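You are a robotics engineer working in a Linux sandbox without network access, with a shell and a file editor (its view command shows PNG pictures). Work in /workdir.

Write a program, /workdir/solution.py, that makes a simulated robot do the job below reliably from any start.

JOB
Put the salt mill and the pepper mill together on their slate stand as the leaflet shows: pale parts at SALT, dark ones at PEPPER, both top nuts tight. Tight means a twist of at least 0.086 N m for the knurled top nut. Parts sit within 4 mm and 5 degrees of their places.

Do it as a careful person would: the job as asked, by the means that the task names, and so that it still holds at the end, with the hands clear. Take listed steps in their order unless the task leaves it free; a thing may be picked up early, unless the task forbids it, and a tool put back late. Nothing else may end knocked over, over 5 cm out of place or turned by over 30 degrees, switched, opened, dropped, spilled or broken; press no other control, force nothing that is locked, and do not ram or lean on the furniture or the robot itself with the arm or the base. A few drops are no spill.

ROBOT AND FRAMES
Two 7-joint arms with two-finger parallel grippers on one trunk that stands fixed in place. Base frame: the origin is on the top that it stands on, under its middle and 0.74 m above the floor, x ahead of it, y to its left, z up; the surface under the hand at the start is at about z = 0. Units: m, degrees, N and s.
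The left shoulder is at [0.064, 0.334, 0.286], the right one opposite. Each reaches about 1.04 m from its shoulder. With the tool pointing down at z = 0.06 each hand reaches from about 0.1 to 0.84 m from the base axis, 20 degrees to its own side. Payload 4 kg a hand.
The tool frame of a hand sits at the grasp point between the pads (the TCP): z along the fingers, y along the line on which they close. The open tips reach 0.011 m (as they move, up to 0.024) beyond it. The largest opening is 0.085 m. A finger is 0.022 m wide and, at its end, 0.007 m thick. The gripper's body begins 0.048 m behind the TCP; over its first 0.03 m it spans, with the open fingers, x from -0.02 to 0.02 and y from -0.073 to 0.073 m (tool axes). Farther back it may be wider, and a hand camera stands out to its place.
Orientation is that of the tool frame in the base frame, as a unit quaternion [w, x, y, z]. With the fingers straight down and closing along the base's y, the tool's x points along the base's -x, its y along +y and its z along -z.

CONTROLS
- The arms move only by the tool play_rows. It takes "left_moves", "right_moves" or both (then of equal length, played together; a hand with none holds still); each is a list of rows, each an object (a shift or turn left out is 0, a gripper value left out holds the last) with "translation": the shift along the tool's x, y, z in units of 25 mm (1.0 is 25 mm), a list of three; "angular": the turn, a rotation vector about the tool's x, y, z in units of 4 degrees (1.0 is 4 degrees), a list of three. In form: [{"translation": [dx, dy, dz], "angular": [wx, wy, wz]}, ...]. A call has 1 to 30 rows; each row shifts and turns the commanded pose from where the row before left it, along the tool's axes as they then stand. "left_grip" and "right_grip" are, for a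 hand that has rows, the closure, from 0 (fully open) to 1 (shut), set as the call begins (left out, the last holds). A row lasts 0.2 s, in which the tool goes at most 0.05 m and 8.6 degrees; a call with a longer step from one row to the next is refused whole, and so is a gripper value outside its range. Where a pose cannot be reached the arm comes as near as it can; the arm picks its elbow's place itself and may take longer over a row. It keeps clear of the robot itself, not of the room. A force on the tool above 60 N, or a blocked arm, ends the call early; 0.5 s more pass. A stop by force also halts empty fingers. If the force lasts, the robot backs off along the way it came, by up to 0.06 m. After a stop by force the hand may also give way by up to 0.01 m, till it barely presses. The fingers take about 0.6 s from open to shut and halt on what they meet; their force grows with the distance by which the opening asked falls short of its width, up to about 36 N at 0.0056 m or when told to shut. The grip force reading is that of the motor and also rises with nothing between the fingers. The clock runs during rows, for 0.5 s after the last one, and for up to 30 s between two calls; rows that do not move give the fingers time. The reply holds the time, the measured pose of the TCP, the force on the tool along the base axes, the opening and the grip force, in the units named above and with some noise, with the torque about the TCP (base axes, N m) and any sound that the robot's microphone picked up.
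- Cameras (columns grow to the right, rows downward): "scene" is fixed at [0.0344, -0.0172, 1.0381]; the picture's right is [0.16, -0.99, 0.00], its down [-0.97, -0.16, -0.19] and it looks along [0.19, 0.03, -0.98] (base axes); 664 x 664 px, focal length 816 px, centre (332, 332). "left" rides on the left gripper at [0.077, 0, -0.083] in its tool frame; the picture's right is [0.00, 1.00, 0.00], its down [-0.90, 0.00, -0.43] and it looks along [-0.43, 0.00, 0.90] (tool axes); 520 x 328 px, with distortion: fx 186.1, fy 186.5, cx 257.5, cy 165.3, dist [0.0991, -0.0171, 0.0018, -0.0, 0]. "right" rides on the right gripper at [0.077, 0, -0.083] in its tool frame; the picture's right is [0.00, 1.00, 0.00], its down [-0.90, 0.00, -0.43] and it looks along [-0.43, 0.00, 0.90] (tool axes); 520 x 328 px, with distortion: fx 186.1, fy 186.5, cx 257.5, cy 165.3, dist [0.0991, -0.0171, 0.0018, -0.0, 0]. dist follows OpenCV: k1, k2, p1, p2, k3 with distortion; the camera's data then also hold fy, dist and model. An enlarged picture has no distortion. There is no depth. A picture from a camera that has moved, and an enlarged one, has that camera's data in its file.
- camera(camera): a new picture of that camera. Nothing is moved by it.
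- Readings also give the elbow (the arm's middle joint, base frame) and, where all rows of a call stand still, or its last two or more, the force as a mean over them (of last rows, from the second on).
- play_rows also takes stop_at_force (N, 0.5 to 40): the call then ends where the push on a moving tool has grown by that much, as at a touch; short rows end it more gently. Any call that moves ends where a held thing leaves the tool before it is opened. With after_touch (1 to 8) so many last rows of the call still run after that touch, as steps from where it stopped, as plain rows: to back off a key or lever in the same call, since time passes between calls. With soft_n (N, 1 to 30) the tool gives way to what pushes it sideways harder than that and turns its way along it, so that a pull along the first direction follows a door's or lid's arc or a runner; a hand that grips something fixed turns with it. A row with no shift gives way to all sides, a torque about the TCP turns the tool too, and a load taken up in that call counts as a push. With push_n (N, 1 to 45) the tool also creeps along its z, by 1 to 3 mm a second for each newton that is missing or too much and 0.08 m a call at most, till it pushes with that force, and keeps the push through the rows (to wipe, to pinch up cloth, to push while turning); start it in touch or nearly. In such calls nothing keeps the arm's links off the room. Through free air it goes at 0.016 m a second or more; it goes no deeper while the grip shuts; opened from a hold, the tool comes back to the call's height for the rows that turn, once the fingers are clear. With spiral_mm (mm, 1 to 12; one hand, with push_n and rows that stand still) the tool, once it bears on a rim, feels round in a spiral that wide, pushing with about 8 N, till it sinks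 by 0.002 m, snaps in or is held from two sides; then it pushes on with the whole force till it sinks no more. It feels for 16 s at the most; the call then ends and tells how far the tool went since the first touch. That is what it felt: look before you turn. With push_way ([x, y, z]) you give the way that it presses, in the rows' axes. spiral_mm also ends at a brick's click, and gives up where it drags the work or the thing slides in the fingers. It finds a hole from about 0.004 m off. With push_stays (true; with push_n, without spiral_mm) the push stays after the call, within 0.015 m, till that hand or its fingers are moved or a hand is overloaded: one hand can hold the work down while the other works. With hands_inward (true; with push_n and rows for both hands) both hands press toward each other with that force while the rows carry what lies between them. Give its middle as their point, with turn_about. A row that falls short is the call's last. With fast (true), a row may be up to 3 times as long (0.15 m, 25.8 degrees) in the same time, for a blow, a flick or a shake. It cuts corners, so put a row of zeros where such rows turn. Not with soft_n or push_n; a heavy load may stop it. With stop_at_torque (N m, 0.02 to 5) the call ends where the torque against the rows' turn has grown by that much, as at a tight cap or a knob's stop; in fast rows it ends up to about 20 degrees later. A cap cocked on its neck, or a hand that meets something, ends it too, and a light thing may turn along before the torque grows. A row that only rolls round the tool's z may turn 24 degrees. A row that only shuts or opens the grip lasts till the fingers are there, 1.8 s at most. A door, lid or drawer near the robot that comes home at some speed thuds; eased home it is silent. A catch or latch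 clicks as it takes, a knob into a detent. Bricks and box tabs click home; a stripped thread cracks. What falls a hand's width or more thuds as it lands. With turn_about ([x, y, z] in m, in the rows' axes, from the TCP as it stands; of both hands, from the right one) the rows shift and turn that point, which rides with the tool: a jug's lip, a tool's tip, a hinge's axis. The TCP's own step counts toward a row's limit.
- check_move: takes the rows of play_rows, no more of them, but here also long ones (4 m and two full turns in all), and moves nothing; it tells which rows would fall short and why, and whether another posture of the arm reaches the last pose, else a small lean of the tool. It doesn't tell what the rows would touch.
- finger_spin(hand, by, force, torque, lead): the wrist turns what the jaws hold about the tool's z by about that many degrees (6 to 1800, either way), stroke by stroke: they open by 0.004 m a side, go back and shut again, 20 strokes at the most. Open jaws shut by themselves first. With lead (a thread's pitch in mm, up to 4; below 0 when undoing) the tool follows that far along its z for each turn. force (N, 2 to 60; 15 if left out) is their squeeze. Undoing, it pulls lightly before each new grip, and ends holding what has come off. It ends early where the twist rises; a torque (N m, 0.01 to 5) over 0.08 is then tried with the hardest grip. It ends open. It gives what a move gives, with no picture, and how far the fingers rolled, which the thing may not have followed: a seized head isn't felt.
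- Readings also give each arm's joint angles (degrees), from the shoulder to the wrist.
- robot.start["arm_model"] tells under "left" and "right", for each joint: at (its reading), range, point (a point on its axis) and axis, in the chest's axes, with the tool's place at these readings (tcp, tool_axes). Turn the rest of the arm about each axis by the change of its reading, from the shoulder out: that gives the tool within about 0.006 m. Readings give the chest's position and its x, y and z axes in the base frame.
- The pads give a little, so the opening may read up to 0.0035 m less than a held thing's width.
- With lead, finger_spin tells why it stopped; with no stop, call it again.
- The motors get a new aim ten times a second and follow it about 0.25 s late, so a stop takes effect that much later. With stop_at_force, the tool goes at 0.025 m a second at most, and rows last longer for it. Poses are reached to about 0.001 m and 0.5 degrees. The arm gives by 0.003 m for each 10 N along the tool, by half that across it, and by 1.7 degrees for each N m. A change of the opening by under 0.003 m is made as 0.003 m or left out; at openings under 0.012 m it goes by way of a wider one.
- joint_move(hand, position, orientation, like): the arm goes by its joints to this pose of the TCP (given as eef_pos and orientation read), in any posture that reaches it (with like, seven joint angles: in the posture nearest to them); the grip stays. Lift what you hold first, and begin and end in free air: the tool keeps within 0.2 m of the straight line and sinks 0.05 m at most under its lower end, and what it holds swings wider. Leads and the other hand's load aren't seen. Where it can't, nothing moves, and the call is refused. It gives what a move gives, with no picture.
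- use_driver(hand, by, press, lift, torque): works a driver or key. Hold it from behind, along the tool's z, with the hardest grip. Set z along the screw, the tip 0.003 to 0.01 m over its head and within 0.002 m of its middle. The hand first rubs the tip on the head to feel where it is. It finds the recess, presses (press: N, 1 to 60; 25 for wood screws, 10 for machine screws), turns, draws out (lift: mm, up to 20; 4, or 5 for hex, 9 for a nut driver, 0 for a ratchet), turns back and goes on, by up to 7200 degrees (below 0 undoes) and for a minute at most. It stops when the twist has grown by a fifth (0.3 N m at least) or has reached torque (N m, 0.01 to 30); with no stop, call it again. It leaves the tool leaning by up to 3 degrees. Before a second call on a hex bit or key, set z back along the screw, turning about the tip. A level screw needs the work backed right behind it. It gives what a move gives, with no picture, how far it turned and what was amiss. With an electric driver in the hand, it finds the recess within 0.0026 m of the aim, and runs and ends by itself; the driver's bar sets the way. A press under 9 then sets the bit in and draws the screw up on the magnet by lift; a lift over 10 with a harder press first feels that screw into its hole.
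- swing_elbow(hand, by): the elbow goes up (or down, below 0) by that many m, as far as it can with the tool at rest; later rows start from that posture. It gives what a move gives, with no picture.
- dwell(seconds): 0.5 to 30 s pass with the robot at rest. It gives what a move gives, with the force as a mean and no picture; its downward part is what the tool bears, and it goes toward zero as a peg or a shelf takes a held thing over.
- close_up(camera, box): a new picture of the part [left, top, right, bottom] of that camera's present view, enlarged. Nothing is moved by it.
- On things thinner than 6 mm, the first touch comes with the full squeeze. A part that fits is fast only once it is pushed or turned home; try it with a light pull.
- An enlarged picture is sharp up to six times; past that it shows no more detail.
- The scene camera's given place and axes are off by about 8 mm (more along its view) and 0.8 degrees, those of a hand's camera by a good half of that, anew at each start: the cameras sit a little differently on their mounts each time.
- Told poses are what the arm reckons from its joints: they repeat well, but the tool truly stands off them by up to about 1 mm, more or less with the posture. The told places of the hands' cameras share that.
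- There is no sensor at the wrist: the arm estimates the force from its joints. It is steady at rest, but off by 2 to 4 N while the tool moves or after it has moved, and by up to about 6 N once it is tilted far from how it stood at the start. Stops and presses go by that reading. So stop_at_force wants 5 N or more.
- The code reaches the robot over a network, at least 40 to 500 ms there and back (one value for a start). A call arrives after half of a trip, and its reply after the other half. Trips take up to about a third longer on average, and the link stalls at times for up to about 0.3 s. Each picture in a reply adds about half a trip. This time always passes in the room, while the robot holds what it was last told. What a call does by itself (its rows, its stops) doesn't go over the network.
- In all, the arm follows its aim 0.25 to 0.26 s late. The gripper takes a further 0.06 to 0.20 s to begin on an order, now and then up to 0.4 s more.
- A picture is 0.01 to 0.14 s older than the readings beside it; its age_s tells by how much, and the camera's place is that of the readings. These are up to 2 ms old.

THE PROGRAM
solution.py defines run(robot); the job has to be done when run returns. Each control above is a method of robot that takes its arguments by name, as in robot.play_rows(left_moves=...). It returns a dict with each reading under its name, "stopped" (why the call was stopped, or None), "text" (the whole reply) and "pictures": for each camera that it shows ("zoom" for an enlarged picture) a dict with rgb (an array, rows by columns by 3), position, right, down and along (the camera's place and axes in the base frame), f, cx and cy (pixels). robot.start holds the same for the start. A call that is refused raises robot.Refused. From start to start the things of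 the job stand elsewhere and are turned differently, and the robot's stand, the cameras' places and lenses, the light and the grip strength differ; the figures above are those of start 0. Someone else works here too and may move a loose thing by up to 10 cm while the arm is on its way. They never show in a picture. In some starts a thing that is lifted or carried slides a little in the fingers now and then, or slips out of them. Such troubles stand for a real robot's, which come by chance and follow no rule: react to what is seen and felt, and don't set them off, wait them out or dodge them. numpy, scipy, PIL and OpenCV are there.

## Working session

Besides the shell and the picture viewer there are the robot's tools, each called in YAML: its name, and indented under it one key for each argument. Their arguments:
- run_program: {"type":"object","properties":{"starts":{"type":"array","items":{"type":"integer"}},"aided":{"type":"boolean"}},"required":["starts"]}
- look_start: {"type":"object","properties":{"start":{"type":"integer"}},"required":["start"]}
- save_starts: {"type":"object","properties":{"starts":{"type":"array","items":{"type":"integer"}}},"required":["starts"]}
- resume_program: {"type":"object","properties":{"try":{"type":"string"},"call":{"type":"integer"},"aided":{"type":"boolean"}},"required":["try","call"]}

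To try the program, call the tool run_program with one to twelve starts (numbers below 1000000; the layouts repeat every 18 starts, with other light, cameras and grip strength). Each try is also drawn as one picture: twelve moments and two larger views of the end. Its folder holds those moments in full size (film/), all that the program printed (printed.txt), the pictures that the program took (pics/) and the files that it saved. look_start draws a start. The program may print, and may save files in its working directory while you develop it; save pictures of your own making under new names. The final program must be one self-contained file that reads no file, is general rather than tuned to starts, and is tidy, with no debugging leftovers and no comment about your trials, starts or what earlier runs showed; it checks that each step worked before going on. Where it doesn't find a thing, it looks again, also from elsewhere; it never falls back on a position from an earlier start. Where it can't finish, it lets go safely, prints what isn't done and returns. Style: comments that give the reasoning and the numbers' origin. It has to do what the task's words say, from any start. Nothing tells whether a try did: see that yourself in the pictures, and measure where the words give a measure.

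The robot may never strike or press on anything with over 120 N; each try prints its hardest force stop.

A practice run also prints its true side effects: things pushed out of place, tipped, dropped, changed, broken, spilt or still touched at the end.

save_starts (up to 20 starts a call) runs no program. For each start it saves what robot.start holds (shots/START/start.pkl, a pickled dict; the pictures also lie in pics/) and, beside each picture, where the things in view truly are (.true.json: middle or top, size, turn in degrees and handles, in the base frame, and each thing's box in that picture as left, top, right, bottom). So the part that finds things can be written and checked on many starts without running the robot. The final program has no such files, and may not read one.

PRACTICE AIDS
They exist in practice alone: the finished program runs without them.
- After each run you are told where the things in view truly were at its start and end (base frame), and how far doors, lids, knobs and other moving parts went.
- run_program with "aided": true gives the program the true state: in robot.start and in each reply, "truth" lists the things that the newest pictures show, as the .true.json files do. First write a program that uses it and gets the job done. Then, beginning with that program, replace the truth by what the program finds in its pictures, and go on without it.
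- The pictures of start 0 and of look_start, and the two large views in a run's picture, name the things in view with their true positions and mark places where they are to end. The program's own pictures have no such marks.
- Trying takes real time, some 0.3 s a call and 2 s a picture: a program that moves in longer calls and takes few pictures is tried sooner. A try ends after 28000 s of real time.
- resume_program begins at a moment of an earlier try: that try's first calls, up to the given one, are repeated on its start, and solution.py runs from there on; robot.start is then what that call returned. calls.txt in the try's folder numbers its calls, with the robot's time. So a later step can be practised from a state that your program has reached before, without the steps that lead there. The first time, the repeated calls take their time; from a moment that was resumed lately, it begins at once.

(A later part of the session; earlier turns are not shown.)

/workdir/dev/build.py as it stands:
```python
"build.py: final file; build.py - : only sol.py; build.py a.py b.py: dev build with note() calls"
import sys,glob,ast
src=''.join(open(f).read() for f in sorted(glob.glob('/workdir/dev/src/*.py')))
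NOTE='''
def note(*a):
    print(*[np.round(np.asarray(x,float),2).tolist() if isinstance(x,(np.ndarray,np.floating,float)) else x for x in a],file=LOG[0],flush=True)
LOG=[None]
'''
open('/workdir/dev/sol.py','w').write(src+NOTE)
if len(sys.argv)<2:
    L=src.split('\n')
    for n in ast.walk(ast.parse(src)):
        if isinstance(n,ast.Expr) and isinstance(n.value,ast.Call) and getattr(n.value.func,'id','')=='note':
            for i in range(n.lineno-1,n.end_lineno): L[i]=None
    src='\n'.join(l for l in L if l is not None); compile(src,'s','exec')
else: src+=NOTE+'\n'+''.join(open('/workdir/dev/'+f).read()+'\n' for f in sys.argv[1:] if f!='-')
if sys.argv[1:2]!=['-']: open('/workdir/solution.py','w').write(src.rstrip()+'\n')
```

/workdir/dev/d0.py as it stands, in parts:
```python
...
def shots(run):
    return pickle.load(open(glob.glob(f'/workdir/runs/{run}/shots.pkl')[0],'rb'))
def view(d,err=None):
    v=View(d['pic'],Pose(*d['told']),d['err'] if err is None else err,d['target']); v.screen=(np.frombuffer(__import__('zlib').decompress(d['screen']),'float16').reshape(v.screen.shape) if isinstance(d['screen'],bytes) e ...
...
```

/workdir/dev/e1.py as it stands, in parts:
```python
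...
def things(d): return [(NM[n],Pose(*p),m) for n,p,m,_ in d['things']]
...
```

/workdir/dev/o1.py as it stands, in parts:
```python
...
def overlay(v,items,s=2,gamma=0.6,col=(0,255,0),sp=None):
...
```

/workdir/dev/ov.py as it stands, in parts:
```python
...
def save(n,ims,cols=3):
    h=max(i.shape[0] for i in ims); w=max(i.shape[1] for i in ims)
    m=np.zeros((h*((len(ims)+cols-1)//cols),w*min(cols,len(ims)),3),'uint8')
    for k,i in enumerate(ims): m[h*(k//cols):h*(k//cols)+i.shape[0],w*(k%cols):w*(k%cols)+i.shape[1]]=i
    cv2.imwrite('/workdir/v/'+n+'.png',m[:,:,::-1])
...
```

```bash
cd /workdir/dev; cat src/90_job.py; cat f3.py; cat e1.py e3.py d0.py
```

```text
# ---------------------------------------------------------------- the job

THREAD = 0.0056             # the nut rests this far above its seat on the shaft's tip, before it is turned
PITCH = 1.0                 # mm a turn
TORQUE = 0.2                # well over the 0.086 N m asked for, since the twist is only read to about 0.1 N m


class Assembler(Handler):
    """Puts the parts on the stand, one after the other."""

    def square_foot(self, grasp, mill):
        """Learns how the spindle's square foot is turned in the hand; the other hand looks at it from the side."""
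        viewer, part, scores = OTHER[grasp.hand], grasp.part, []
        self.bring(grasp, [goal.raised(0.07) for goal in self.over_seat(grasp, mill)[0]])
        yaws, leans, distances = (a.ravel() for a in np.meshgrid(np.arange(0, 360, 10.0), [70, 60, 50], [0.17, 0.21]))
        costs = 4 * (70 - leans) + 800 * distances
        with contextlib.suppress(NoWay):
            # A clear view scores 0.5 to 0.75, so it takes two that agree to reach 1.
            while len(scores) < 4 and np.sum(scores, 0).max() < 1:
                yaw = yaws[self.face(viewer, part.pose.at(0.008), distances, yaws, leans, costs).index]
                costs = costs + 8 * np.maximum(0, 25 - np.abs(wrap(yaws - yaw, 90)))
                view = self.look(viewer, part.pose.at(0.015), 0.025)
                pose, match, _ = fit([view], SPINDLE, part.pose, anywhere(0.006))
                scores.append(foot_scores(view, pose))
                note("  foot", yaw, (pose.origin - part.pose.origin) * 1e3, match, scores[-1].argmax(), scores[-1].max())
        self.park(viewer)
        if not scores:
            raise Trouble("the spindle's foot could not be seen")
        grasp.hold = grasp.hold.spun(np.argmax(np.sum(scores, 0)))

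    def check_hold(self, grasp):
        """Looks how the part lies in the fingers now, since it may have slid on the way."""
        shape, tool = grasp.part.shape, self.pose(grasp.hand)
        pose, across = tool.carrying(grasp.hold), tool.frame[:, 1]
        views = self.shots(grasp.hand, shape, pose)
        pivot, ahead = pose.local(tool.origin)[2], np.cross(across, pose.axis)
        # One view can hardly tell a slide along the axis from one toward the camera, so it takes clear signs of one.
        firm = fit(views, shape, pose, shifts(0.003 * ahead, 0.001 * across) + twists(3 * across, ahead), pivot)
        slid = fit(views, shape, pose, shifts(0.008 * ahead, 0.001 * across, 0.01 * pose.axis)
                   + twists(15 * across, 2 * ahead), pivot, 8000)
        seen, match, _ = slid if slid[1] > firm[1] + 0.06 else firm
        note("  held", *[x for p, m, _ in (firm, slid) for x in (tool.frame.T @ (p.origin - pose.origin) * 1e3,
             np.degrees(turn_between(pose.frame, p.frame)) @ tool.frame[:, :2], m)])
        if match < MATCH - 0.05:
            raise Trouble(f"the {shape.name} lies askew in the fingers")
        grasp.hold, grasp.part.pose = tool.seeing(seen), seen

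    def sight(self, grasp, mill):
        """Where the part must enter and where it is to sit, seen from the same place as the part itself."""
        hand, shape = grasp.hand, grasp.part.shape
        seat = self.seat(hand, shape, mill)
        if shape is SPINDLE:
            views = [self.look(hand, seat.origin, 0.045).behind(grasp.part.solids())]
            stand, match, _ = fit(views, STAND, self.stands[hand], on_table(0.003))
            note("  socket", (stand.origin - self.stands[hand].origin) * 1e3, match)
            if match < MATCH - 0.1:
                raise Trouble("the socket is not where it was")
            seat = seat.moved(stand.origin - self.stands[hand].origin)
        if shape in (SPINDLE, RING, BARREL):
            return seat.origin, seat
        # The spindle has some play in its socket, which leaves its tip up to 2 mm off the middle.
        spindle = self.seat(hand, SPINDLE, mill)
        stack = {part.shape: part for part in self.parts() if part.mill == mill}
        views = self.screened([self.look(hand, spindle.at(SPINDLE.height - 0.008), 0.016)], stack[SPINDLE])
        seen, match, _ = fit(views, SPINDLE, spindle, tipped(spindle, 1.2))
        lean = (seen.at(SPINDLE.height) - spindle.at(SPINDLE.height)) * (match > MATCH)
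        barrel = self.stand.pose.local(stack[BARREL].pose.at(BARREL.height)) - self.sockets[mill]
        note("  tip", lean * 1e3, match, barrel * 1e3)
        # The plate is centred by the barrel's bore, head and nut by the shaft.
        return seat.origin + lean, Pose(seat.place(barrel * [1, 1, 0]) if shape is PLATE else seat.origin + lean, seat.frame)

    def lower(self, grasp, entry, seat, reach):
        """Lowers the part until it bears; returns whether it is on its seat, or so near that it will drop onto it.

        Where it meets a rim, it is offered again `reach` to six sides, first along the line of sight.
        """
        hand, shape = grasp.hand, grasp.part.shape
        sides = azimuth(self.pose(hand).frame[:, 1]) + np.array([90, 270, 150, 330, 210, 30])

        def tools(heights, offset=0.0):
            # Once it is on the shaft, the part goes over from the tip's place to the middle of its seat.
            shares = np.interp(seat.origin[2] + np.array(heights), [TIP - 0.04, TIP - 0.012], [0, 1])
            return holding([seat.moved(share * (entry - seat.origin) * [1, 1, 0] + offset + height * UP)
                            for share, height in zip(shares, heights)], grasp.hold)

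        height = (SOCKET_RIM if shape is SPINDLE else TIP) + 0.006 - seat.origin[2]
        for tool in tools([ABOVE[shape] - seat.origin[2], height]):
            self.insist(self.line(hand, tool, 0.01))
        for offset in (np.zeros(3), *reach * heading(sides)):
            # The arm stops 0.25 s late, so it creeps where the part enters and where it lands.
            heights = [height]
            while heights[-1] > -0.002:
                heights.append(heights[-1] - (0.003 if 0.012 < heights[-1] < height - 0.018 else 0.0013))
            way = tools(heights, offset)
            self.glide(hand, way[:1], rest=1)
            stop = self.glide(hand, way[1:], stop_at_force=7)
            self.check_grip(grasp)
            left = self.pose(hand).carrying(grasp.hold).origin[2] - seat.origin[2]
            note("  down", offset[:2] * 1e3, left * 1e3, self.force(hand), bool(stop))
            if left < 0.002:
                return True
            height = left + 0.003
            self.glide(hand, tools([height], offset))
        # Still a little high at every offset: it has slid in the fingers, or these are what bears.
        return left < 0.0045 and shape is not NUT and not self.glide(hand, tools([left]), rest=1)

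    def put_on(self, grasp, mill):
        shape = grasp.part.shape
        for reach in (0.0012, 0.0022, 0.003):       # the holes forgive a millimetre or more
            spins = SPINS
            if shape is SPINDLE:
                self.square_foot(grasp, mill)
                spins = SPINS[::6]
            spin = spins[self.bring(grasp, *self.over_seat(grasp, mill, spins))]
            self.check_hold(grasp)
            entry, seat = self.sight(grasp, mill)
            if self.lower(grasp, entry, seat.spun(spin).raised(THREAD * (shape is NUT)), reach):
                return
            self.rise(grasp.hand)
        raise Trouble(f"the {shape.name} does not go onto its seat")

    def tighten(self, grasp):
        """Runs the nut down its thread. Returns whether the twist rose, and rose again at once on a second try."""
        hand, nut = grasp.hand, self.pose(grasp.hand).carrying(grasp.hold)
        tool = self.pose(hand)
        centre, lowest = nut.at(nut.local(tool.origin)[2]), self.stands[hand].origin[2] + NUT.seat + 0.0025 + fingertip(grasp.width)
        grasp.opening, twists_felt = grasp.width + 0.016, 0
        for _ in range(7):
            stop = self.call(hand, "finger_spin", hand=hand, by=900, force=15, torque=TORQUE, lead=PITCH)
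            tool = self.pose(hand)
            note("  spin", stop, self.now.get("fingers rolled"), (tool.origin - centre) * 1e3, (tool.origin[2] - lowest) * 1e3)
            if stop and "twist" not in stop:
                raise Trouble(stop)
            twists_felt = twists_felt + 1 if stop and abs(self.now["fingers rolled"]) < 45 else int(bool(stop))
            if twists_felt == 2:
                return True
            # The tool wanders by a millimetre or two in the strokes, so it is set over the nut again.
            self.line(hand, Pose([*centre[:2], max(tool.origin[2], lowest)], tool_frame(azimuth(tool.frame[:, 0]))))
        return False

    def is_home(self, part, mill):
        # Somewhat inside the 4 mm and 5 degrees asked for, as they are only measured to about 1 mm and 1 degree.
        off = part.pose.origin - self.seat(None, part.shape, mill).origin
        note("  home?", off * 1e3, angle_between(part.pose.axis, UP))
        return length(off) < 0.0033 and angle_between(part.pose.axis, UP) < (8 if part.shape is NUT else 4.2)

    def choose(self, shape, mill, attempt):
        """The loose part that is to go into this mill."""
        parts = self.loose(shape)
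        if shape in SHADED:
            # Pale parts are at least 1.6 times as bright as the table, dark ones darker than it.
            parts.sort(key=lambda part: part.shade, reverse=mill == "salt")
            if len(self.parts(shape)) < 2:
                parts = [part for part in parts if (part.shade > 0.15) == (mill == "salt")]
            parts = parts[:1]
        if not parts:
            raise Trouble(f"no {shape.name} was found")
        socket = self.seat(None, shape, mill).origin
        parts.sort(key=lambda part: (self.shaft_of(part) != mill, -(part.middle() - self.stand.pose.origin) @ (socket - self.stand.pose.origin)))
        return parts[0 if self.shaft_of(parts[0]) == mill else attempt // 2 % len(parts)]

    def fit_part(self, shape, mill):
        """Goes on until a part of that shape is seen to sit in the mill, looking round again after any trouble."""
        tight, troubles = shape is not NUT, 0
        for _ in range(12):
            try:
                part = self.choose(shape, mill, troubles)
                if tight and self.shaft_of(part) == mill and self.is_home(part, mill):
                    part.mill = mill
                    note("DONE", shape.name, mill, self.now["clock"])
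                    return
                grasp = self.plan(part, mill)
                if shape is NUT and self.shaft_of(part) == mill and part.pose.origin[2] < NUT.seat + THREAD - 0.0015:
                    self.close_on(grasp)        # it has taken the thread, and would pull the spindle up with it
                else:
                    self.pick(grasp)
                    if grasp.rest is None:
                        self.put_on(grasp, mill)
                if grasp.rest is not None:
                    self.set_down(grasp)
                else:
                    if shape is NUT:
                        tight = self.tighten(grasp)
                    self.release(grasp)
                    if shape is NUT:
                        part.pose = self.seat(None, NUT, mill)
                if not self.inspect(shape, part.pose):
                    raise Trouble(f"the {shape.name} is not where it was put")
            except Trouble as why:
                print(f"{mill} mill, {shape.name}: {why}; looking again")
                note("TROUBLE", self.now["clock"], why)
                troubles += 1
                self.look_round()
        raise Trouble(f"the {shape.name} could not be fitted")

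    def look_round(self):
        for tries_left in (2, 1, 0):
            try:
                self.let_go()
                return self.survey()
            except Trouble as why:
                note("survey failed", why)
                if not tries_left:
                    raise

    def assemble(self):
        for hand in HANDS:
            self.line(hand, self.aim[hand].raised(max(0, 0.37 - self.aim[hand].origin[2])), 0.03)
        self.fence()
        self.look_round()
        for shape in PARTS:
            for mill in MILLS:
                self.fit_part(shape, mill)

    def undone(self):
        return [f"{shape.name} of the {mill} mill" for shape in PARTS for mill in MILLS
                if all(part.mill != mill for part in self.parts(shape))]

    def finish(self):
        for step in (self.let_go, lambda: self.park("left"), lambda: self.park("right")):
            with contextlib.suppress(Trouble):
                step()


def run(robot):
    job = Assembler(robot)
    try:
        job.assemble()
    except Trouble as why:
        print(f"Stopped: {why}.")
    job.finish()
    undone = job.undone()
    print("Not done: " + ", ".join(undone) + "." if undone else "Both mills are put together, with their top nuts tight.")
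"whole job on the kinematic stand-in, vision mocked"
import sys,time,os
os.environ['OMP_NUM_THREADS']='1'
import sol
from fake import *
SH={'spindle':SPINDLE,'ring':RING,'barrel':BARREL,'plate':PLATE,'head':HEAD,'nut':NUT}
sol.fit=lambda views,shape,pose,*a,**k:(pose,0.8,1.0)
sol.foot_scores=lambda v,p:np.eye(90)[17]
VERB=os.environ.get('V')
if not VERB: sol.note=lambda *a:None
class F(Fake):
    def __init__(s,n): super().__init__(n); s.now['stopped']=None; s.spins=0
    def play_rows(s,**k):
        r=super().play_rows(**k)
        for h in HANDS:
            if k.get(h+'_grip')==1 and s.job.grasp: s.now[h+'_opening']=s.job.grasp.width-0.001
        return {**s.now,'stopped':None}
    def finger_spin(s,hand,**k):
        s.spins+=1
        return {**s.now,'stopped':'twist' if s.spins%4 in(3,0) else None,'fingers rolled':2 if s.spins%4==0 else 900}
class J(Assembler):
    def look(s,hand,target,radius):
        class V:
            def behind(v,_): return v
        return V()
    def load(s):
        T={(t['name'],tuple(t['centre'])):t for t in s.robot.start['truth']}
        for t in T.values():
            c=np.array(t['centre']); n=t['name']; R=turn([0,0,np.radians(t['yaw']+90)])
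            if n=='leaflet':
                if s.leaflet is None or abs(c[1])<abs(s.leaflet.pose.origin[1]): s.leaflet=Thing(LEAFLET,Pose(c*[1,1,0]-0.048*R[:,0],R))
            elif 'slate' in n: s.stand=Thing(STAND,Pose(c*[1,1,0],R))
            elif 'block' in n: s.block=Thing(BLOCK,Pose(c*[1,1,0],R))
        s.things=[s.stand,s.block]; s.sockets=dict(zip(MILLS,SOCKETS)); s.stands={h:s.stand.pose for h in HANDS}
        for t in T.values():
            c=np.array(t['centre']); n=t['name']
            if n.split()[-1] not in SH: continue
            sh=SH[n.split()[-1]]; a=UP
            if t['tilt']>5: a=turn(np.radians(t['tilt'])*heading(np.array(t.get('az',20)+90.)))@UP
            p=Pose(c-a*sh.height/2 if t['tilt']>5 else c*[1,1,0],frame_about(a))
            s.shade=0.5 if 'salt' in n else -0.3
            s.add_part([],sh,p); s.things[-1].shade=s.shade; s.things[-1].name=n
    def survey(s):
        for h in HANDS: s.park(h)
        if s.stand is None:
            s.fence(True); s.overview(); s.load()
        s.fence()
    def inspect(s,shape,pose):
        g=Thing(shape,pose); s.things.append(g); v=s.views_of(pose.at(shape.height/2),0.03); s.things.remove(g)
        if len(v)<3: print('  only',len(v),'views',shape.name)
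        if shape is not SPINDLE or 1: 
            if angle_between(pose.axis,UP)<80: pose=Pose(pose.origin if pose.origin[2]>0.02 and pose.axis[2]>.99 else pose.at(shape.height/2)*[1,1,0])
        s.add_part([],shape,pose); s.things[-1].shade=s.last.shade; return True
    def plan(s,part,mill):
        s.last=part; g=super().plan(part,mill); s.log.append(f"{part.shape.name[:2]}:{g.hand[0]}{g.slant}"+('' if g.rest is None else f'>{g.rest}')); return g
def go(n,mod=None):
    r=F(n); j=r.job=J(r); j.log=[]; t=time.time()
    try: j.assemble()
    except Trouble as w: print('STOP',w)
    j.finish(); print(n,r.calls,round(r.now['clock']),round(time.time()-t),' '.join(j.log),j.undone(),flush=True)
if __name__=='__main__':
    for n in map(int,sys.argv[1:]): go(n)
from d0 import *
import sys
NM={s.name:s for s in PARTS+(STAND,BLOCK)}
def things(d): return [(NM[n],Pose(*p),m) for n,p,m,_ in d['things']]
def show(S,idx,name='m',cols=3,s=1,only=None):
    ims=[]
    for i in idx:
        d=S[i]; v=view(d); it=[(a,b) for a,b,m in things(d) if only is None or a in only]
        im=overlay(v,it,s,sp=9); cv2.putText(im,f"{i} {d['tag']} {d['hand']}",(4,14),0,0.5,(255,255,0)); ims.append(im)
    ov.save(name,ims,cols)
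if __name__=='__main__':
    S=shots(sys.argv[1])
    if len(sys.argv)==2: print(' '.join(f"{i}:{d['tag'][:6]}" for i,d in enumerate(S)))
    else: show(S,list(map(int,sys.argv[2:])))
from e1 import *
import fake,sol
sol.LOG[0]=sys.stdout
def restore(run,i,S=None,cls=Assembler):
    S=S or shots(run); d=S[i]; n=int(run.split('start')[1])
    r=fake.Fake(n if n<18 else n%18); r.now.update(d['now']); r.now['stopped']=None
    j=cls(r); j.now=r.now
    for h in HANDS: j.aim[h]=r.aim[h]=j.pose(h)
    for n_,p,m,sh in d['things']:
        t=Thing(NM[n_],Pose(*p),sh); t.mill=m
        if n_=='stand': j.stand=t
        if n_=='block': j.block=t
        if NM[n_] in PARTS: j.add_part([],t.shape,t.pose); j.things[-1]=t
        else: j.things.append(t)
    j.stands={h:Pose(*p) for h,p in d['stands'].items()}; j.sockets=dict(zip(MILLS,SOCKETS))
    for l in open(f'/workdir/runs/{run}/notes.txt'):
        if l.startswith('leaflet'):
            a,b=l[8:].split(']'); j.leaflet=Thing(LEAFLET,Pose(np.array(eval(a+']'))/1e3).spun(float(b.split()[0]))); break
    for h in HANDS: j.errors[h]=[x['err'] for x in S[:i+1] if x['hand']==h][-1]
    j.fence(); return j,S
if __name__=='__main__':
  for run,i,rd in (('018_start0',104,6),('018_start14',103,6)):
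    j,S=restore(run,i); j.fence(True); hop=j.hop
    def hop2(h,q,g):
        q0=j.joints(h)
        for s in (0.33,0.66,1):
            qq=q0+(q-q0)*s; t,f,p,_=j.arms[h].forward(qq); print(qq.round(),'elbow',p[0,3],'wrist',p[0,5],'tcp',t[0])
        print(); return hop(h,q,g)
    j.hop=hop2
    yaws, leans, distances = (a.ravel() for a in np.meshgrid(np.arange(0, 360, 30.0), [-12, 0, 15], [0.39, 0.45]))
    target=np.array([.05,.3,.02]); costs = np.abs(wrap(yaws - azimuth(target) - 135 * rd)) / 1.5 + np.abs(leans + 5) + 600 * distances
    print(run,j.sides); j.face('left',target,distances,yaws,leans,costs)
from sol import *
import pickle,ov,json,glob
from o1 import overlay
np.set_printoptions(precision=2,suppress=True,linewidth=200)
SH={'spindle':SPINDLE,'ring':RING,'barrel':BARREL,'plate':PLATE,'head':HEAD,'nut':NUT}
def shots(run):
    return pickle.load(open(glob.glob(f'/workdir/runs/{run}/shots.pkl')[0],'rb'))
def view(d,err=None):
    v=View(d['pic'],Pose(*d['told']),d['err'] if err is None else err,d['target']); v.screen=(np.frombuffer(__import__('zlib').decompress(d['screen']),'float16').reshape(v.screen.shape) if isinstance(d['screen'],bytes) else d['screen']).astype('float32'); v.hand=d['hand']; v.tag=d['tag']; v.rgb=d['pic']['rgb']; return v
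def truth(n):
    T={(t['name'],tuple(t['centre'])):t for f in glob.glob(f'/workdir/shots/{n%18}/pics/*.true.json') for t in json.load(open(f))['things']}
    return list(T.values())
if __name__=='__main__':
    S=shots('016_start0'); V=[view(d) for d in S if d['tag']=='over']
    print([v.size for v in V],[round(v.scale(d['target'])) for v,d in zip(V,S)])
    ims=[]
    for v in V:
        im=(255*(v.rgb/255.)**0.7).astype('uint8'); im[np.isfinite(v.screen)]//=2; ims.append(im)
    ov.save('m',ims,3)
```

```bash
cd /workdir/dev; free -m; nproc; cat fake.py; cat o1.py; python3 - <<'E'
from d0 import *
S=shots('018_start7'); print(set(d['pic']['rgb'].shape for d in S), len(S))
E
ls /workdir/runs; ls /workdir/runs/018_start7
```

```text
               total        used        free      shared  buff/cache   available
Mem:            3984         350        3386          13         476        3634
Swap:              0           0           0
2
"kinematic stand-in for planning tests"
from sol import *
import pickle,json,glob
class Fake:
    class Refused(Exception): pass
    def __init__(s,n):
        s.start=pickle.load(open(f'/workdir/shots/{n}/start.pkl','rb'))
        s.start['truth']=[t for f in glob.glob(f'/workdir/shots/{n}/pics/*.true.json') for t in json.load(open(f))['things']]
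        s.now={k:v for k,v in s.start.items() if k not in('pictures','arm_model')}; s.A={h:Arm(s.start,h) for h in HANDS}; s.calls=0; s.aim={}
        for h in HANDS:
            w,x,y,z=s.now[h+'_orientation']; s.aim[h]=Pose(s.now[h+'_eef_pos'],Rotation.from_quat([x,y,z,w]).as_matrix())
    def put(s,h,q,P):
        q,m=s.A[h].track(q,P.origin,P.frame,5); q=q[0]
        if m[0]>0.002 or s.A[h].slack(q)<0: print('FAKE miss',m,q.round())
        x,y,z,w=Rotation.from_matrix(P.frame).as_quat(); s.aim[h]=P
        s.now={**s.now,h+'_joint angles':list(q),h+'_eef_pos':list(P.origin),h+'_orientation':[w,x,y,z]}
    def joint_move(s,hand,position,orientation,like):
        w,x,y,z=orientation; s.calls+=1; d=np.abs(np.array(like)-s.now[hand+'_joint angles']).max()
        s.put(hand,np.array(like),Pose(position,Rotation.from_quat([x,y,z,w]).as_matrix())); s.now['clock']+=max(2,d/20); return s.now
    def play_rows(s,**k):
        s.calls+=1
        for h in HANDS:
            for r in k.get(h+'_moves',[]):
                t,a=np.array(r.get('translation',[0,0,0]))*.025,np.array(r.get('angular',[0,0,0]))*4
                assert length(t)<=0.05 and (length(a)<=8.6 or length(a[:2])<1e-6 and abs(a[2])<=24),(t,a)
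                s.put(h,np.array(s.now[h+'_joint angles']),s.aim[h].carrying(Pose(t,turn(np.radians(a))))); s.now['clock']+=.2
            if h+'_grip' in k: s.now={**s.now,h+'_opening':0.085*(1-k[h+'_grip'])}
        return s.now
    def close_up(s,camera,box):
        c=dict(s.start['pictures'][camera]); c['rgb']=c['rgb'][:40,:60]; return {'pictures':{'zoom':c}}
from sol import *
import pickle,ov
def overlay(v,items,s=2,gamma=0.6,col=(0,255,0),sp=None):
    im=np.exp(v.tones[...,0]); rg,gb=v.tones[...,1],v.tones[...,2]
    g=v.tones[...,0]-(rg-gb)/4; rgb=np.exp(np.dstack([g+rg,g,g-gb]))-12
    im=cv2.resize((255*np.clip(rgb/255.,0,1)**gamma).astype('uint8'),None,fx=s,fy=s,interpolation=cv2.INTER_CUBIC)
    for it in items:
        shape,pose=it[:2]
        pts,_=shape.contour(pose.local(v.camera.origin),(sp or 7)/s/v.scale(pose.origin))
        if not len(pts): continue
        P=pose.place(pts); P=P[v.shows(P)]
        for u in (v.project(P)+0.5)*s-0.5: cv2.circle(im,(int(round(u[0]*8)),int(round(u[1]*8))),5,it[2] if len(it)>2 else col,-1,cv2.LINE_AA,3)
    return im
if __name__=='__main__':
  for run in ('009_start7','010_start12','007_start1','008_start7'):
    try: S=pickle.load(open(f'../runs/{run}/shots.pkl','rb'))
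    except Exception as e: print(run,e); continue
    print(run,[(i,s[0],s[1]) for i,s in enumerate(S) if s[0]!='stand'])
  st=pickle.load(open('../shots/0/start.pkl','rb')); print(st['arm_model']['left']['range']); print(st.keys())
{(327, 520, 3)} 347
002_start1
003_start6
004_start0
005_start4
006_start9
007_start1
008_start7
009_start7
010_start12
011_start3
011_start9
012_start9
013_start9
014_start9
015_start9
016_start0
016_start1
016_start14
016_start2
016_start3
016_start4
016_start5
016_start6
016_start7
016_start8
017_start1
018_start0
018_start14
018_start15
018_start16
018_start2
018_start3
018_start4
018_start5
018_start6
018_start7
018_start8
018_start9
019_start0
020_start0
021_start0
021_start1
021_start16
021_start2
calls.txt
film
film.png
notes.txt
pics
printed.txt
shots.pkl
solution.py
```

```bash
cd /workdir/runs; grep -n -E "spin |TROUBLE|DONE top" 018_start15/notes.txt | head -60; grep -h -E "spin " 017_start1/notes.txt 018_start{2,9,16}/notes.txt
```

```text
22:TROUBLE 329.8 a spindle nearby has been moved
129:TROUBLE 1133.2 the top nut is no longer where it was
136:TROUBLE 1230.2 the top nut is no longer where it was
147:  spin None 870.0 [0.46, -1.34, -2.7] 3.6
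148:  spin None 900.0 [-1.04, -1.24, -5.2] 1.1
149:  spin the twist at the wrist rose to the torque asked for 445.0 [0.66, -0.04, -5.4] 0.9
150:  spin the twist at the wrist rose to the torque asked for 53.0 [-0.24, -0.24, -5.4] 0.9
151:  spin the twist at the wrist rose to the torque asked for 52.0 [-0.64, -0.74, -5.4] 0.9
152:  spin the twist at the wrist rose to the torque asked for 52.0 [0.36, 0.06, -5.6] 0.7
153:  spin the twist at the wrist rose to the torque asked for 53.0 [0.36, 0.26, -5.8] 0.5
157:  spin the twist at the wrist rose to the torque asked for 30.0 [-0.22, 0.51, -0.6] -1.0
158:  spin the twist at the wrist rose to the torque asked for 53.0 [0.18, 0.31, -0.3] -0.7
159:  spin the twist at the wrist rose to the torque asked for 52.0 [0.38, 0.91, -0.1] -0.5
160:  spin the twist at the wrist rose to the torque asked for 52.0 [-0.32, 0.21, 0.1] -0.3
161:  spin the twist at the wrist rose to the torque asked for 53.0 [-0.72, 0.31, -0.7] -1.1
162:  spin the twist at the wrist rose to the torque asked for 260.0 [0.38, 1.21, -1.0] -1.4
163:  spin the twist at the wrist rose to the torque asked for 53.0 [0.08, 0.21, -0.6] -1.0
167:TROUBLE 1861.2 stopped in row 8 (right hand): the force on the tool passed its limit at 63 N (the readings are from after the stop); the commanded pose is now the measured one
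174:TROUBLE 1961.4 the top nut cannot be reached
181:TROUBLE 2061.5 the top nut is no longer where it was
188:TROUBLE 2147.1 the top nut is no longer where it was
194:TROUBLE 2219.9 the top nut cannot be reached
200:TROUBLE 2292.1 the top nut cannot be reached
209:TROUBLE 2429.4 the top nut is no longer where it was
216:TROUBLE 2555.6 the top nut is no longer where it was
  spin None 900.0 [-0.48, 0.71, -2.6] 4.38
  spin None 820.0 [-0.58, 1.51, -5.3] 1.68
  spin the twist at the wrist rose to the torque asked for 476.0 [0.12, 0.61, -6.4] 0.58
  spin the twist at the wrist rose to the torque asked for 12.0 [1.52, 0.01, -6.7] 0.28
  spin None 900.0 [0.05, 2.3, -2.0] 4.38
  spin None 900.0 [-0.25, 3.3, -4.5] 1.88
  spin the twist at the wrist rose to the torque asked for 391.0 [0.15, 0.8, -5.7] 0.68
  spin the twist at the wrist rose to the torque asked for 2.0 [-0.35, 0.6, -6.0] 0.38
  spin None 900.0 [-1.09, -3.27, -0.4] 5.71
  spin None 830.0 [-2.59, -0.07, -1.3] 4.81
  spin the twist at the wrist rose to the torque asked for 443.0 [-0.99, -0.37, -1.4] 4.71
  spin the twist at the wrist rose to the torque asked for 2.0 [0.41, 0.03, -1.3] 4.81
  spin None 900.0 [2.22, 4.15, -1.3] 4.82
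  spin None 900.0 [0.42, -1.05, -3.8] 2.32
  spin the twist at the wrist rose to the torque asked for 373.0 [-0.28, -0.75, -4.7] 1.42
  spin the twist at the wrist rose to the torque asked for 2.0 [-0.18, -0.25, -4.8] 1.32
  spin None 900.0 [0.16, -2.35, -1.9] 4.48
  spin None 900.0 [-0.34, -3.35, -3.8] 2.58
  spin the twist at the wrist rose to the torque asked for 382.0 [0.46, -0.75, -4.1] 2.28
  spin the twist at the wrist rose to the torque asked for 12.0 [-0.14, 0.05, -4.5] 1.88
  spin None 760.0 [0.63, 4.77, 0.6] 6.19
  spin None 900.0 [-2.17, -0.43, -1.5] 4.09
  spin the twist at the wrist rose to the torque asked for 502.0 [-1.87, -0.03, -1.8] 3.79
  spin the twist at the wrist rose to the torque asked for 11.0 [-0.37, -0.43, -2.1] 3.49grep: 017_start1/notes.txt: No such file or directory
```

```bash
cd /workdir/runs; grep -n finger_spin 018_start15/calls.txt | head -20; sed -n 125,175p 018_start15/notes.txt; grep -l "fingers rolled" */printed.txt; grep -h -m3 -A25 "finger_spin" 01[0-5]*/printed.txt | head -60
```

```text
577:577 1453.1 s finger_spin
579:579 1525.1 s finger_spin
581:581 1577.1 s finger_spin
583:583 1594.2 s finger_spin
585:585 1610.7 s finger_spin
587:587 1627.1 s finger_spin
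589:589 1643.4 s finger_spin
609:609 1696.7 s finger_spin
611:611 1722.2 s finger_spin
613:613 1738.6 s finger_spin
615:615 1755.0 s finger_spin
617:617 1771.4 s finger_spin
619:619 1805.6 s finger_spin
621:621 1822.0 s finger_spin
inspect head [-1.84, 0.63, 0.54] 0.8 [(0, 0.8), (8, 0.72), (15, 0.33), (173, 0.29), (133, 0.22)]
  home? [0.06, -0.27, 0.56] 0.0
DONE head pepper 1116.3
pick top nut left -20 0 [0.0, 0.0, -0.98] 0.0 0.0
TROUBLE 1133.2 the top nut is no longer where it was
still stand 0.77 0.55
still leaflet 0.7 0.97
still block 0.83 1.0
still top nut 0.71 1.0
still top nut 0.68 1.0
pick top nut left -20 0 [0.0, 0.0, -0.98] 0.0 0.0
TROUBLE 1230.2 the top nut is no longer where it was
still stand 0.74 0.29
still leaflet 0.75 0.78
still block 0.85 1.0
still top nut 0.75 1.0
still top nut 0.68 1.0
pick top nut right 0 None [0.76, 0.11, -0.23] 0.92 1.0
  grip 20.0 20.0 [0.17, -0.1, 0.35]
  held [-0.05, -0.01, -0.0] [0.02, -0.35] 0.89 [-0.65, -0.03, 0.99] [0.11, 1.53] 0.88
  tip [0.18, 0.15, -0.0] 0.87 [0.49, -0.33, 116.81]
  down [0.0, 0.0] 0.1 [0.4, 1.6, 3.5] False
  spin None 870.0 [0.46, -1.34, -2.7] 3.6
  spin None 900.0 [-1.04, -1.24, -5.2] 1.1
  spin the twist at the wrist rose to the torque asked for 445.0 [0.66, -0.04, -5.4] 0.9
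  spin the twist at the wrist rose to the torque asked for 53.0 [-0.24, -0.24, -5.4] 0.9
  spin the twist at the wrist rose to the torque asked for 52.0 [-0.64, -0.74, -5.4] 0.9
  spin the twist at the wrist rose to the torque asked for 52.0 [0.36, 0.06, -5.6] 0.7
  spin the twist at the wrist rose to the torque asked for 53.0 [0.36, 0.26, -5.8] 0.5
inspect top nut [0.17, 0.06, -0.71] 0.88 []
pick top nut right 0 None [0.18, -0.1, 0.0] 0.87 1.0
  grip 19.2 20.0 [-0.11, -0.14, -0.16]
  spin the twist at the wrist rose to the torque asked for 30.0 [-0.22, 0.51, -0.6] -1.0
  spin the twist at the wrist rose to the torque asked for 53.0 [0.18, 0.31, -0.3] -0.7
  spin the twist at the wrist rose to the torque asked for 52.0 [0.38, 0.91, -0.1] -0.5
  spin the twist at the wrist rose to the torque asked for 52.0 [-0.32, 0.21, 0.1] -0.3
  spin the twist at the wrist rose to the torque asked for 53.0 [-0.72, 0.31, -0.7] -1.1
  spin the twist at the wrist rose to the torque asked for 260.0 [0.38, 1.21, -1.0] -1.4
  spin the twist at the wrist rose to the torque asked for 53.0 [0.08, 0.21, -0.6] -1.0
inspect top nut [-0.31, -0.29, -0.78] 0.85 []
pick top nut right -10 0 [-0.04, 0.1, 0.0] 0.86 1.0
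  grip 20.0 20.0 [0.09, -0.6, -0.01]
TROUBLE 1861.2 stopped in row 8 (right hand): the force on the tool passed its limit at 63 N (the readings are from after the stop); the commanded pose is now the measured one
still stand 0.89 0.44
still leaflet 0.82 0.74
still block 0.87 1.0
still top nut 0.95 0.33
likely top nut [400.01, -515.95, 11.38] 52.7 0.66
inspect top nut [1.5, 0.44, -0.37] 0.41 [(98, 0.5), (140, 0.5), (67, 0.47), (51, 0.47), (174, 0.46)]
TROUBLE 1961.4 the top nut cannot be reached
still stand 0.75 0.55
013_start9/printed.txt
014_start9/printed.txt
```

```bash
cd /workdir/runs; cut -c1-900 013_start9/printed.txt | grep -n -i -B1 -A2 "rolled" | head -80; cut -c1-900 014_start9/printed.txt | grep -n -i "rolled" | head -30; grep -h "spin " 01[56]*/printed.txt 017*/printed.txt | head -40
```

```text
2-dwelt [ 0.24  0.74 -0.59] [255.7  13.3 190.7] [-0.7 -1.7  0.4]
3:spin None ['clock: 616.4', 'chest position: [-0.0001, -0.0001, 0.2859]', 'chest axes: [[1.0, 0.0, 0.0], [0.0, 1.0, 0.0], [0.0, 0.0, 1.0]]', 'fingers rolled: 980.0', 'strokes: 6'] [257.2  15.4 187.8] 175.7 {'stopped': None, 'clock': 616.4, 'chest position': [-0.0001, -0.0001, 0.2859], 'chest axes': [[1.0, 0.0, 0.0], [0.0, 1.0, 0.0], [0.0, 0.0, 1.0]], 'fingers rolled': 980.0, 'strokes': 6, 'pictures': {}}
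4:spin None ['clock: 686.7', 'chest position: [-0.0001, -0.0001, 0.2859]', 'chest axes: [[1.0, 0.0, 0.0], [0.0, 1.0, 0.0], [0.0, 0.0, 1.0]]', 'fingers rolled: 900.0', 'strokes: 6'] [258.4  16.3 185.4] 175.1 {'stopped': None, 'clock': 686.7, 'chest position': [-0.0001, -0.0001, 0.2859], 'chest axes': [[1.0, 0.0, 0.0], [0.0, 1.0, 0.0], [0.0, 0.0, 1.0]], 'fingers rolled': 900.0, 'strokes': 6, 'pictures': {}}
5:spin the twist at the wrist rose to the torque asked for ['clock: 724.0', 'chest position: [-0.0001, -0.0001, 0.2859]', 'chest axes: [[1.0, 0.0, 0.0], [0.0, 1.0, 0.0], [0.0, 0.0, 1.0]]', 'fingers rolled: 296.0', 'strokes: 4', 'stopped: the twist at the wrist rose to the torque asked for'] [256.5  15.5 185. ] 89.6 {'stopped': 'the twist at the wrist rose to the torque asked for', 'clock': 724.0, 'chest position': [-0.0001, -0.0001, 0.2859], 'chest axes': [[1.0, 0.0, 0.0], [0.0, 1.0, 0.0], [0.0, 0.0, 1.0]], 'fingers rolled': 296.0, 'strokes': 4, 'pictures': {}}
6:spin the twist at the wrist rose to the torque asked for ['clock: 735.3', 'chest position: [-0.0001, -0.0001, 0.2859]', 'chest axes: [[1.0, 0.0, 0.0], [0.0, 1.0, 0.0], [0.0, 0.0, 1.0]]', 'fingers rolled: 2.0', 'strokes: 2', 'stopped: the twist at the wrist rose to the torque asked for'] [257.2  16.  184.8] 94.8 {'stopped': 'the twist at the wrist rose to the torque asked for', 'clock': 735.3, 'chest position': [-0.0001, -0.0001, 0.2859], 'chest axes': [[1.0, 0.0, 0.0], [0.0, 1.0, 0.0], [0.0, 0.0, 1.0]], 'fingers rolled': 2.0, 'strokes': 2, 'pictures': {}}
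7-spun [-0.45 -0.93 -0.52] [257.2  16.  184.8] [ 0.3  0.1 -2.2]
8-up [-0.58 -1.21 -0.02] [256.4  15.9 235.6] [ 0.3 -2.7 -2.5]
1:spin 0.13 ['fingers rolled: 296.0', 'strokes: 4', 'stopped: the twist at the wrist rose to the torque asked for'] [('spindle', 87.0), ('ll head', -40.0), ('top nut', 155.0)]
3:spin 0.2 ['fingers rolled: 2.0', 'strokes: 2', 'stopped: the twist at the wrist rose to the torque asked for'] [('spindle', 87.0), ('ll head', -41.0), ('top nut', 149.0)]
5:spin 0.3 ['fingers rolled: 21.0', 'strokes: 2', 'stopped: the twist at the wrist rose to the torque asked for'] [('spindle', 85.0), ('ll head', -44.0), ('top nut', 141.0)]
6:spin 0.45 ['fingers rolled: 36.0', 'strokes: 2', 'stopped: the twist at the wrist rose to the torque asked for'] [('spindle', 85.0), ('ll head', -45.0), ('top nut', 137.0)]
  spin None 880.0 [-0.99, -1.79, -3.0] 3.34
  spin None 683.0 [-0.99, -1.59, -4.6] 1.74
  spin the twist at the wrist rose to the torque asked for 616.0 [-0.89, 0.01, -7.9] -1.56
  spin the twist at the wrist rose to the torque asked for 20.0 [-0.19, -0.79, -6.4] -0.06
  spin None 790.0 [-0.95, 0.76, -1.7] 4.64
  spin None 880.0 [0.25, 0.66, -4.6] 1.74
  spin the twist at the wrist rose to the torque asked for 502.0 [0.65, -0.14, -5.8] 0.54
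  spin the twist at the wrist rose to the torque asked for 11.0 [-0.05, 0.36, -5.7] 0.64
```

```bash
cd /workdir/runs; cat 018_start2/printed.txt | cut -c1-600; echo; cat 018_start15/printed.txt | cut -c1-400; ls 018_start2 018_start2/film
```

```text
undone [] clock 1507.7 cpu 113.601863215

salt mill, spindle: a spindle nearby has been moved; looking again
salt mill, top nut: the top nut is no longer where it was; looking again
salt mill, top nut: the top nut is no longer where it was; looking again
salt mill, top nut: stopped in row 8 (right hand): the force on the tool passed its limit at 63 N (the readings are from after the stop); the commanded pose is now the measured one; looking again
salt mill, top nut: the top nut cannot be reached; looking again
salt mill, top nut: the top nut is no longer where it was; looking again
salt mill, top nut: the top nut is no longer where it was; looking again
salt mill, top nut: the top nut cannot be reached; looking again
salt mill, top nut: the top nut cannot be reached; looking again
salt mill, top nut: the top nut is no longer where it was; looking again
salt mill, top nut: the top nut is no longer where it was; looking again
Stopped: the top nut could not be fitted.
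undone ['top nut of the salt mill', 'top nut of the pepper mill'] clock 2681.8 cpu 180.58207417
018_start2:
calls.txt
film
film.png
notes.txt
pics
printed.txt
shots.pkl
solution.py

018_start2/film:
00_0s.png
01_48s.png
02_92s.png
03_152s.png
04_241s.png
05_334s.png
06_520s.png
07_681s.png
08_848s.png
09_1045s.png
10_1239s.png
11_1508s.png
```

```bash
cd /workdir/dev; python3 build.py -; python3 e1.py 018_start15 | tr ' ' '\n' | grep -n close | tail -22 | tr '\n' ' '; python3 - <<'E'
from e1 import *
S=shots('018_start15')
for i,d in enumerate(S):
    if d['tag']=='close_on' and d['clock']>1120 and d['clock']<1240: 
        v=view(d); print(i,d['hand'],d['target'],v.camera.origin,np.isfinite(v.screen).mean(),np.unique(v.screen))
E
```

```text
30:29:close_ 44:43:close_ 45:44:close_ 55:54:close_ 56:55:close_ 68:67:close_ 74:73:close_ 80:79:close_ 86:85:close_ 92:91:close_ 99:98:close_ 106:105:close_ 113:112:close_ 120:119:close_ 133:132:close_ 146:145:close_ 153:152:close_ 158:157:close_ 187:186:close_ 200:199:close_ 240:239:close_ 253:252:close_ 119 left [ 0.07 -0.04  0.01] [ 0.05 -0.    0.19] 0.8880969183721478 [0.09 0.11 0.11  inf]
132 left [ 0.07 -0.04  0.01] [ 0.05 -0.    0.19] 0.8858915549282522 [0.09 0.11 0.11  inf]
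```

```bash
cd /workdir/dev; python3 - <<'E'
from e1 import *
S=shots('018_start15')
ims=[]
for i in (119,145):
    v=view(S[i]); im=v.rgb.copy(); ims.append(im); im=im.copy(); im[np.isfinite(v.screen)]//=2; ims.append(im)
ov.save('m',ims,2)
E
```

```text
(no output)
```

View /workdir/v/m.png

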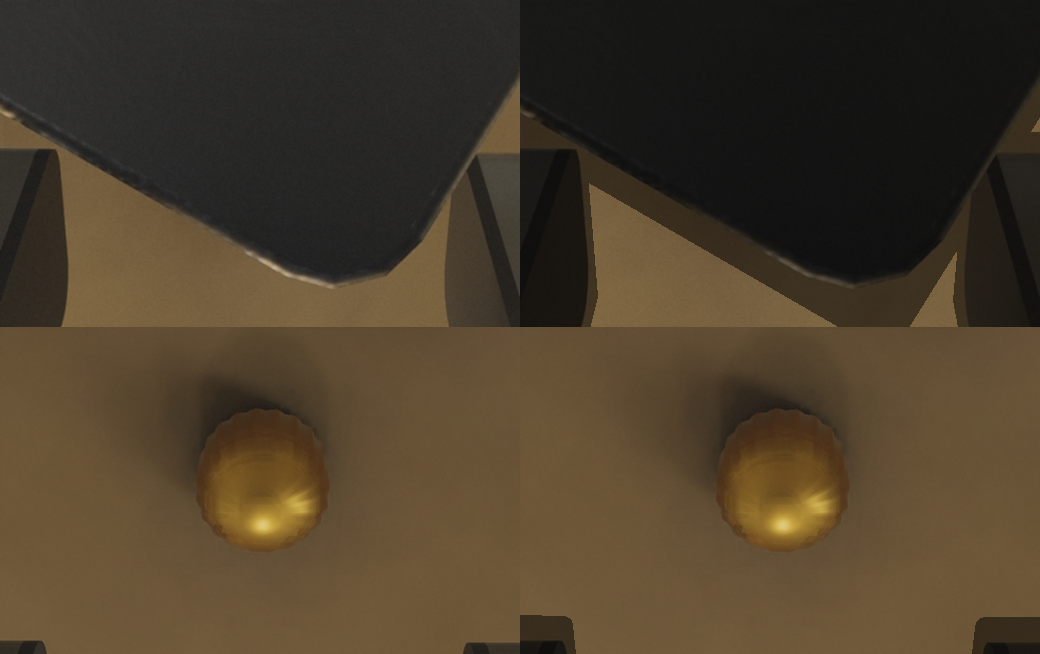

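```bash
cd /workdir/dev; head -30 ../runs/018_start0/notes.txt; python3 e1.py 018_start0 | cut -c1-700; python3 e1.py 018_start14 | cut -c1-700; python3 - <<'E'
from e1 import *
ims=[]
for run in ('018_start0','018_start14'):
    S=shots(run)
    idx=[i for i,d in enumerate(S) if d['tag']=='views_of'][:3]
    for i in idx:
        v=view(S[i]); ims.append(overlay(v,[(a,b) for a,b,m in things(S[i+3])],1,sp=9))
ov.save('m',ims,3)
E
```

```text
camera right 4 4 [-2.81, 5.15, 8.26] [-0.12, 0.12, 0.1] [198.21, -39.68, -1.64]
camera left 4 4 [-1.63, 6.5, 1.81] [0.23, -0.55, 0.07] [197.96, -39.35, 3.28]
labels 5.31 4.32
leaflet [473.82, 37.7, 0.0] 2.53 0.67
block [367.88, -8.71, 0.0] 171.42 0.61
found barrel [234.85, 258.11, 0.0] 0.67
found barrel [201.76, -240.86, 0.0] 0.58
found head [405.3, -205.92, 0.0] 0.94
found head [374.96, 215.41, 0.0] 0.6
found spindle [49.84, 107.52, 0.0] 0.58
found spindle [315.51, -243.32, 0.0] 0.36
found grinding ring [314.99, -238.52, 0.0] 0.84
found grinding ring [96.86, 2.13, 0.0] 0.55
found drive plate [323.14, -160.6, 0.0] 0.69
found drive plate [262.22, 163.07, 0.0] 0.64
found top nut [276.04, -11.58, 0.0] 0.58
found top nut [156.45, -177.8, 0.0] 0.61
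likely spindle [463.53, -28.19, 48.01] 57.76 0.53
inspect spindle [-0.37, 2.12, -1.26] 0.66 [(57, 0.66), (58, 0.65), (59, 0.58), (53, 0.51), (66, 0.48)]
camera left 8 8 [-2.71, 3.57, 3.71] [-0.23, -0.34, 0.2] [198.41, -38.26, 0.33]
camera right 8 8 [-2.97, 5.05, 6.78] [-0.22, 0.15, 0.06] [198.19, -39.82, -0.28]
pick spindle left 0 None [1.45, 0.93, 0.33] 0.86 1.0
  grip 5.7 5.8 [0.01, 0.05, -0.27]
  foot 320.0 [0.11, 0.6, -0.0] 0.78 73 0.7
  foot 350.0 [0.14, 0.9, 0.36] 0.56 76 0.25
  foot 290.0 [-0.56, 3.53, -0.48] 0.73 73 0.64
  held [-0.21, -0.76, -0.0] [0.29, 0.15] 0.71 [-0.31, -0.76, 0.34] [0.31, 0.27] 0.71
  socket [0.73, -2.23, 0.0] 0.88
  down [0.0, 0.0] 0.6 [1.6, 0.9, 7.2] False
inspect spindle [-0.96, 0.76, 0.03] 0.72 [(0, 0.72), (0, 0.72), (5, 0.53), (16, 0.28), (21, 0.26)]
0:overvi 1:overvi 2:overvi 3:overvi 4:overvi 5:overvi 6:overvi 7:overvi 8:overvi 9:overvi 10:overvi 11:overvi 12:learn_ 13:learn_ 14:learn_ 15:learn_ 16:learn_ 17:learn_ 18:learn_ 19:learn_ 20:views_ 21:views_ 22:views_ 23:learn_ 24:learn_ 25:learn_ 26:learn_ 27:learn_ 28:learn_ 29:learn_ 30:learn_ 31:close_ 32:close_ 33:check_ 34:square 35:square 36:square 37:check_ 38:check_ 39:sight 40:views_ 41:views_ 42:views_ 43:overvi 44:overvi 45:overvi 46:overvi 47:overvi 48:overvi 49:overvi 50:overvi 51:overvi 52:overvi 53:overvi 54:overvi 55:overvi 56:overvi 57:overvi 58:overvi 59:overvi 60:overvi 61:overvi 62:overvi 63:overvi 64:overvi 65:overvi 66:overvi 67:overvi 68:overvi 69:overvi 70:overvi 7
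0:overvi 1:overvi 2:overvi 3:overvi 4:overvi 5:overvi 6:overvi 7:overvi 8:overvi 9:overvi 10:overvi 11:overvi 12:learn_ 13:learn_ 14:learn_ 15:learn_ 16:learn_ 17:learn_ 18:learn_ 19:learn_ 20:views_ 21:views_ 22:views_ 23:learn_ 24:learn_ 25:learn_ 26:learn_ 27:learn_ 28:learn_ 29:learn_ 30:learn_ 31:overvi 32:overvi 33:overvi 34:overvi 35:overvi 36:overvi 37:overvi 38:overvi 39:overvi 40:overvi 41:overvi 42:overvi 43:overvi 44:overvi 45:overvi 46:overvi 47:overvi 48:overvi 49:overvi 50:overvi 51:overvi 52:overvi 53:overvi 54:overvi 55:close_ 56:close_ 57:check_ 58:square 59:square 60:check_ 61:check_ 62:sight 63:views_ 64:views_ 65:views_ 66:overvi 67:overvi 68:overvi 69:overvi 70:overvi 7
```

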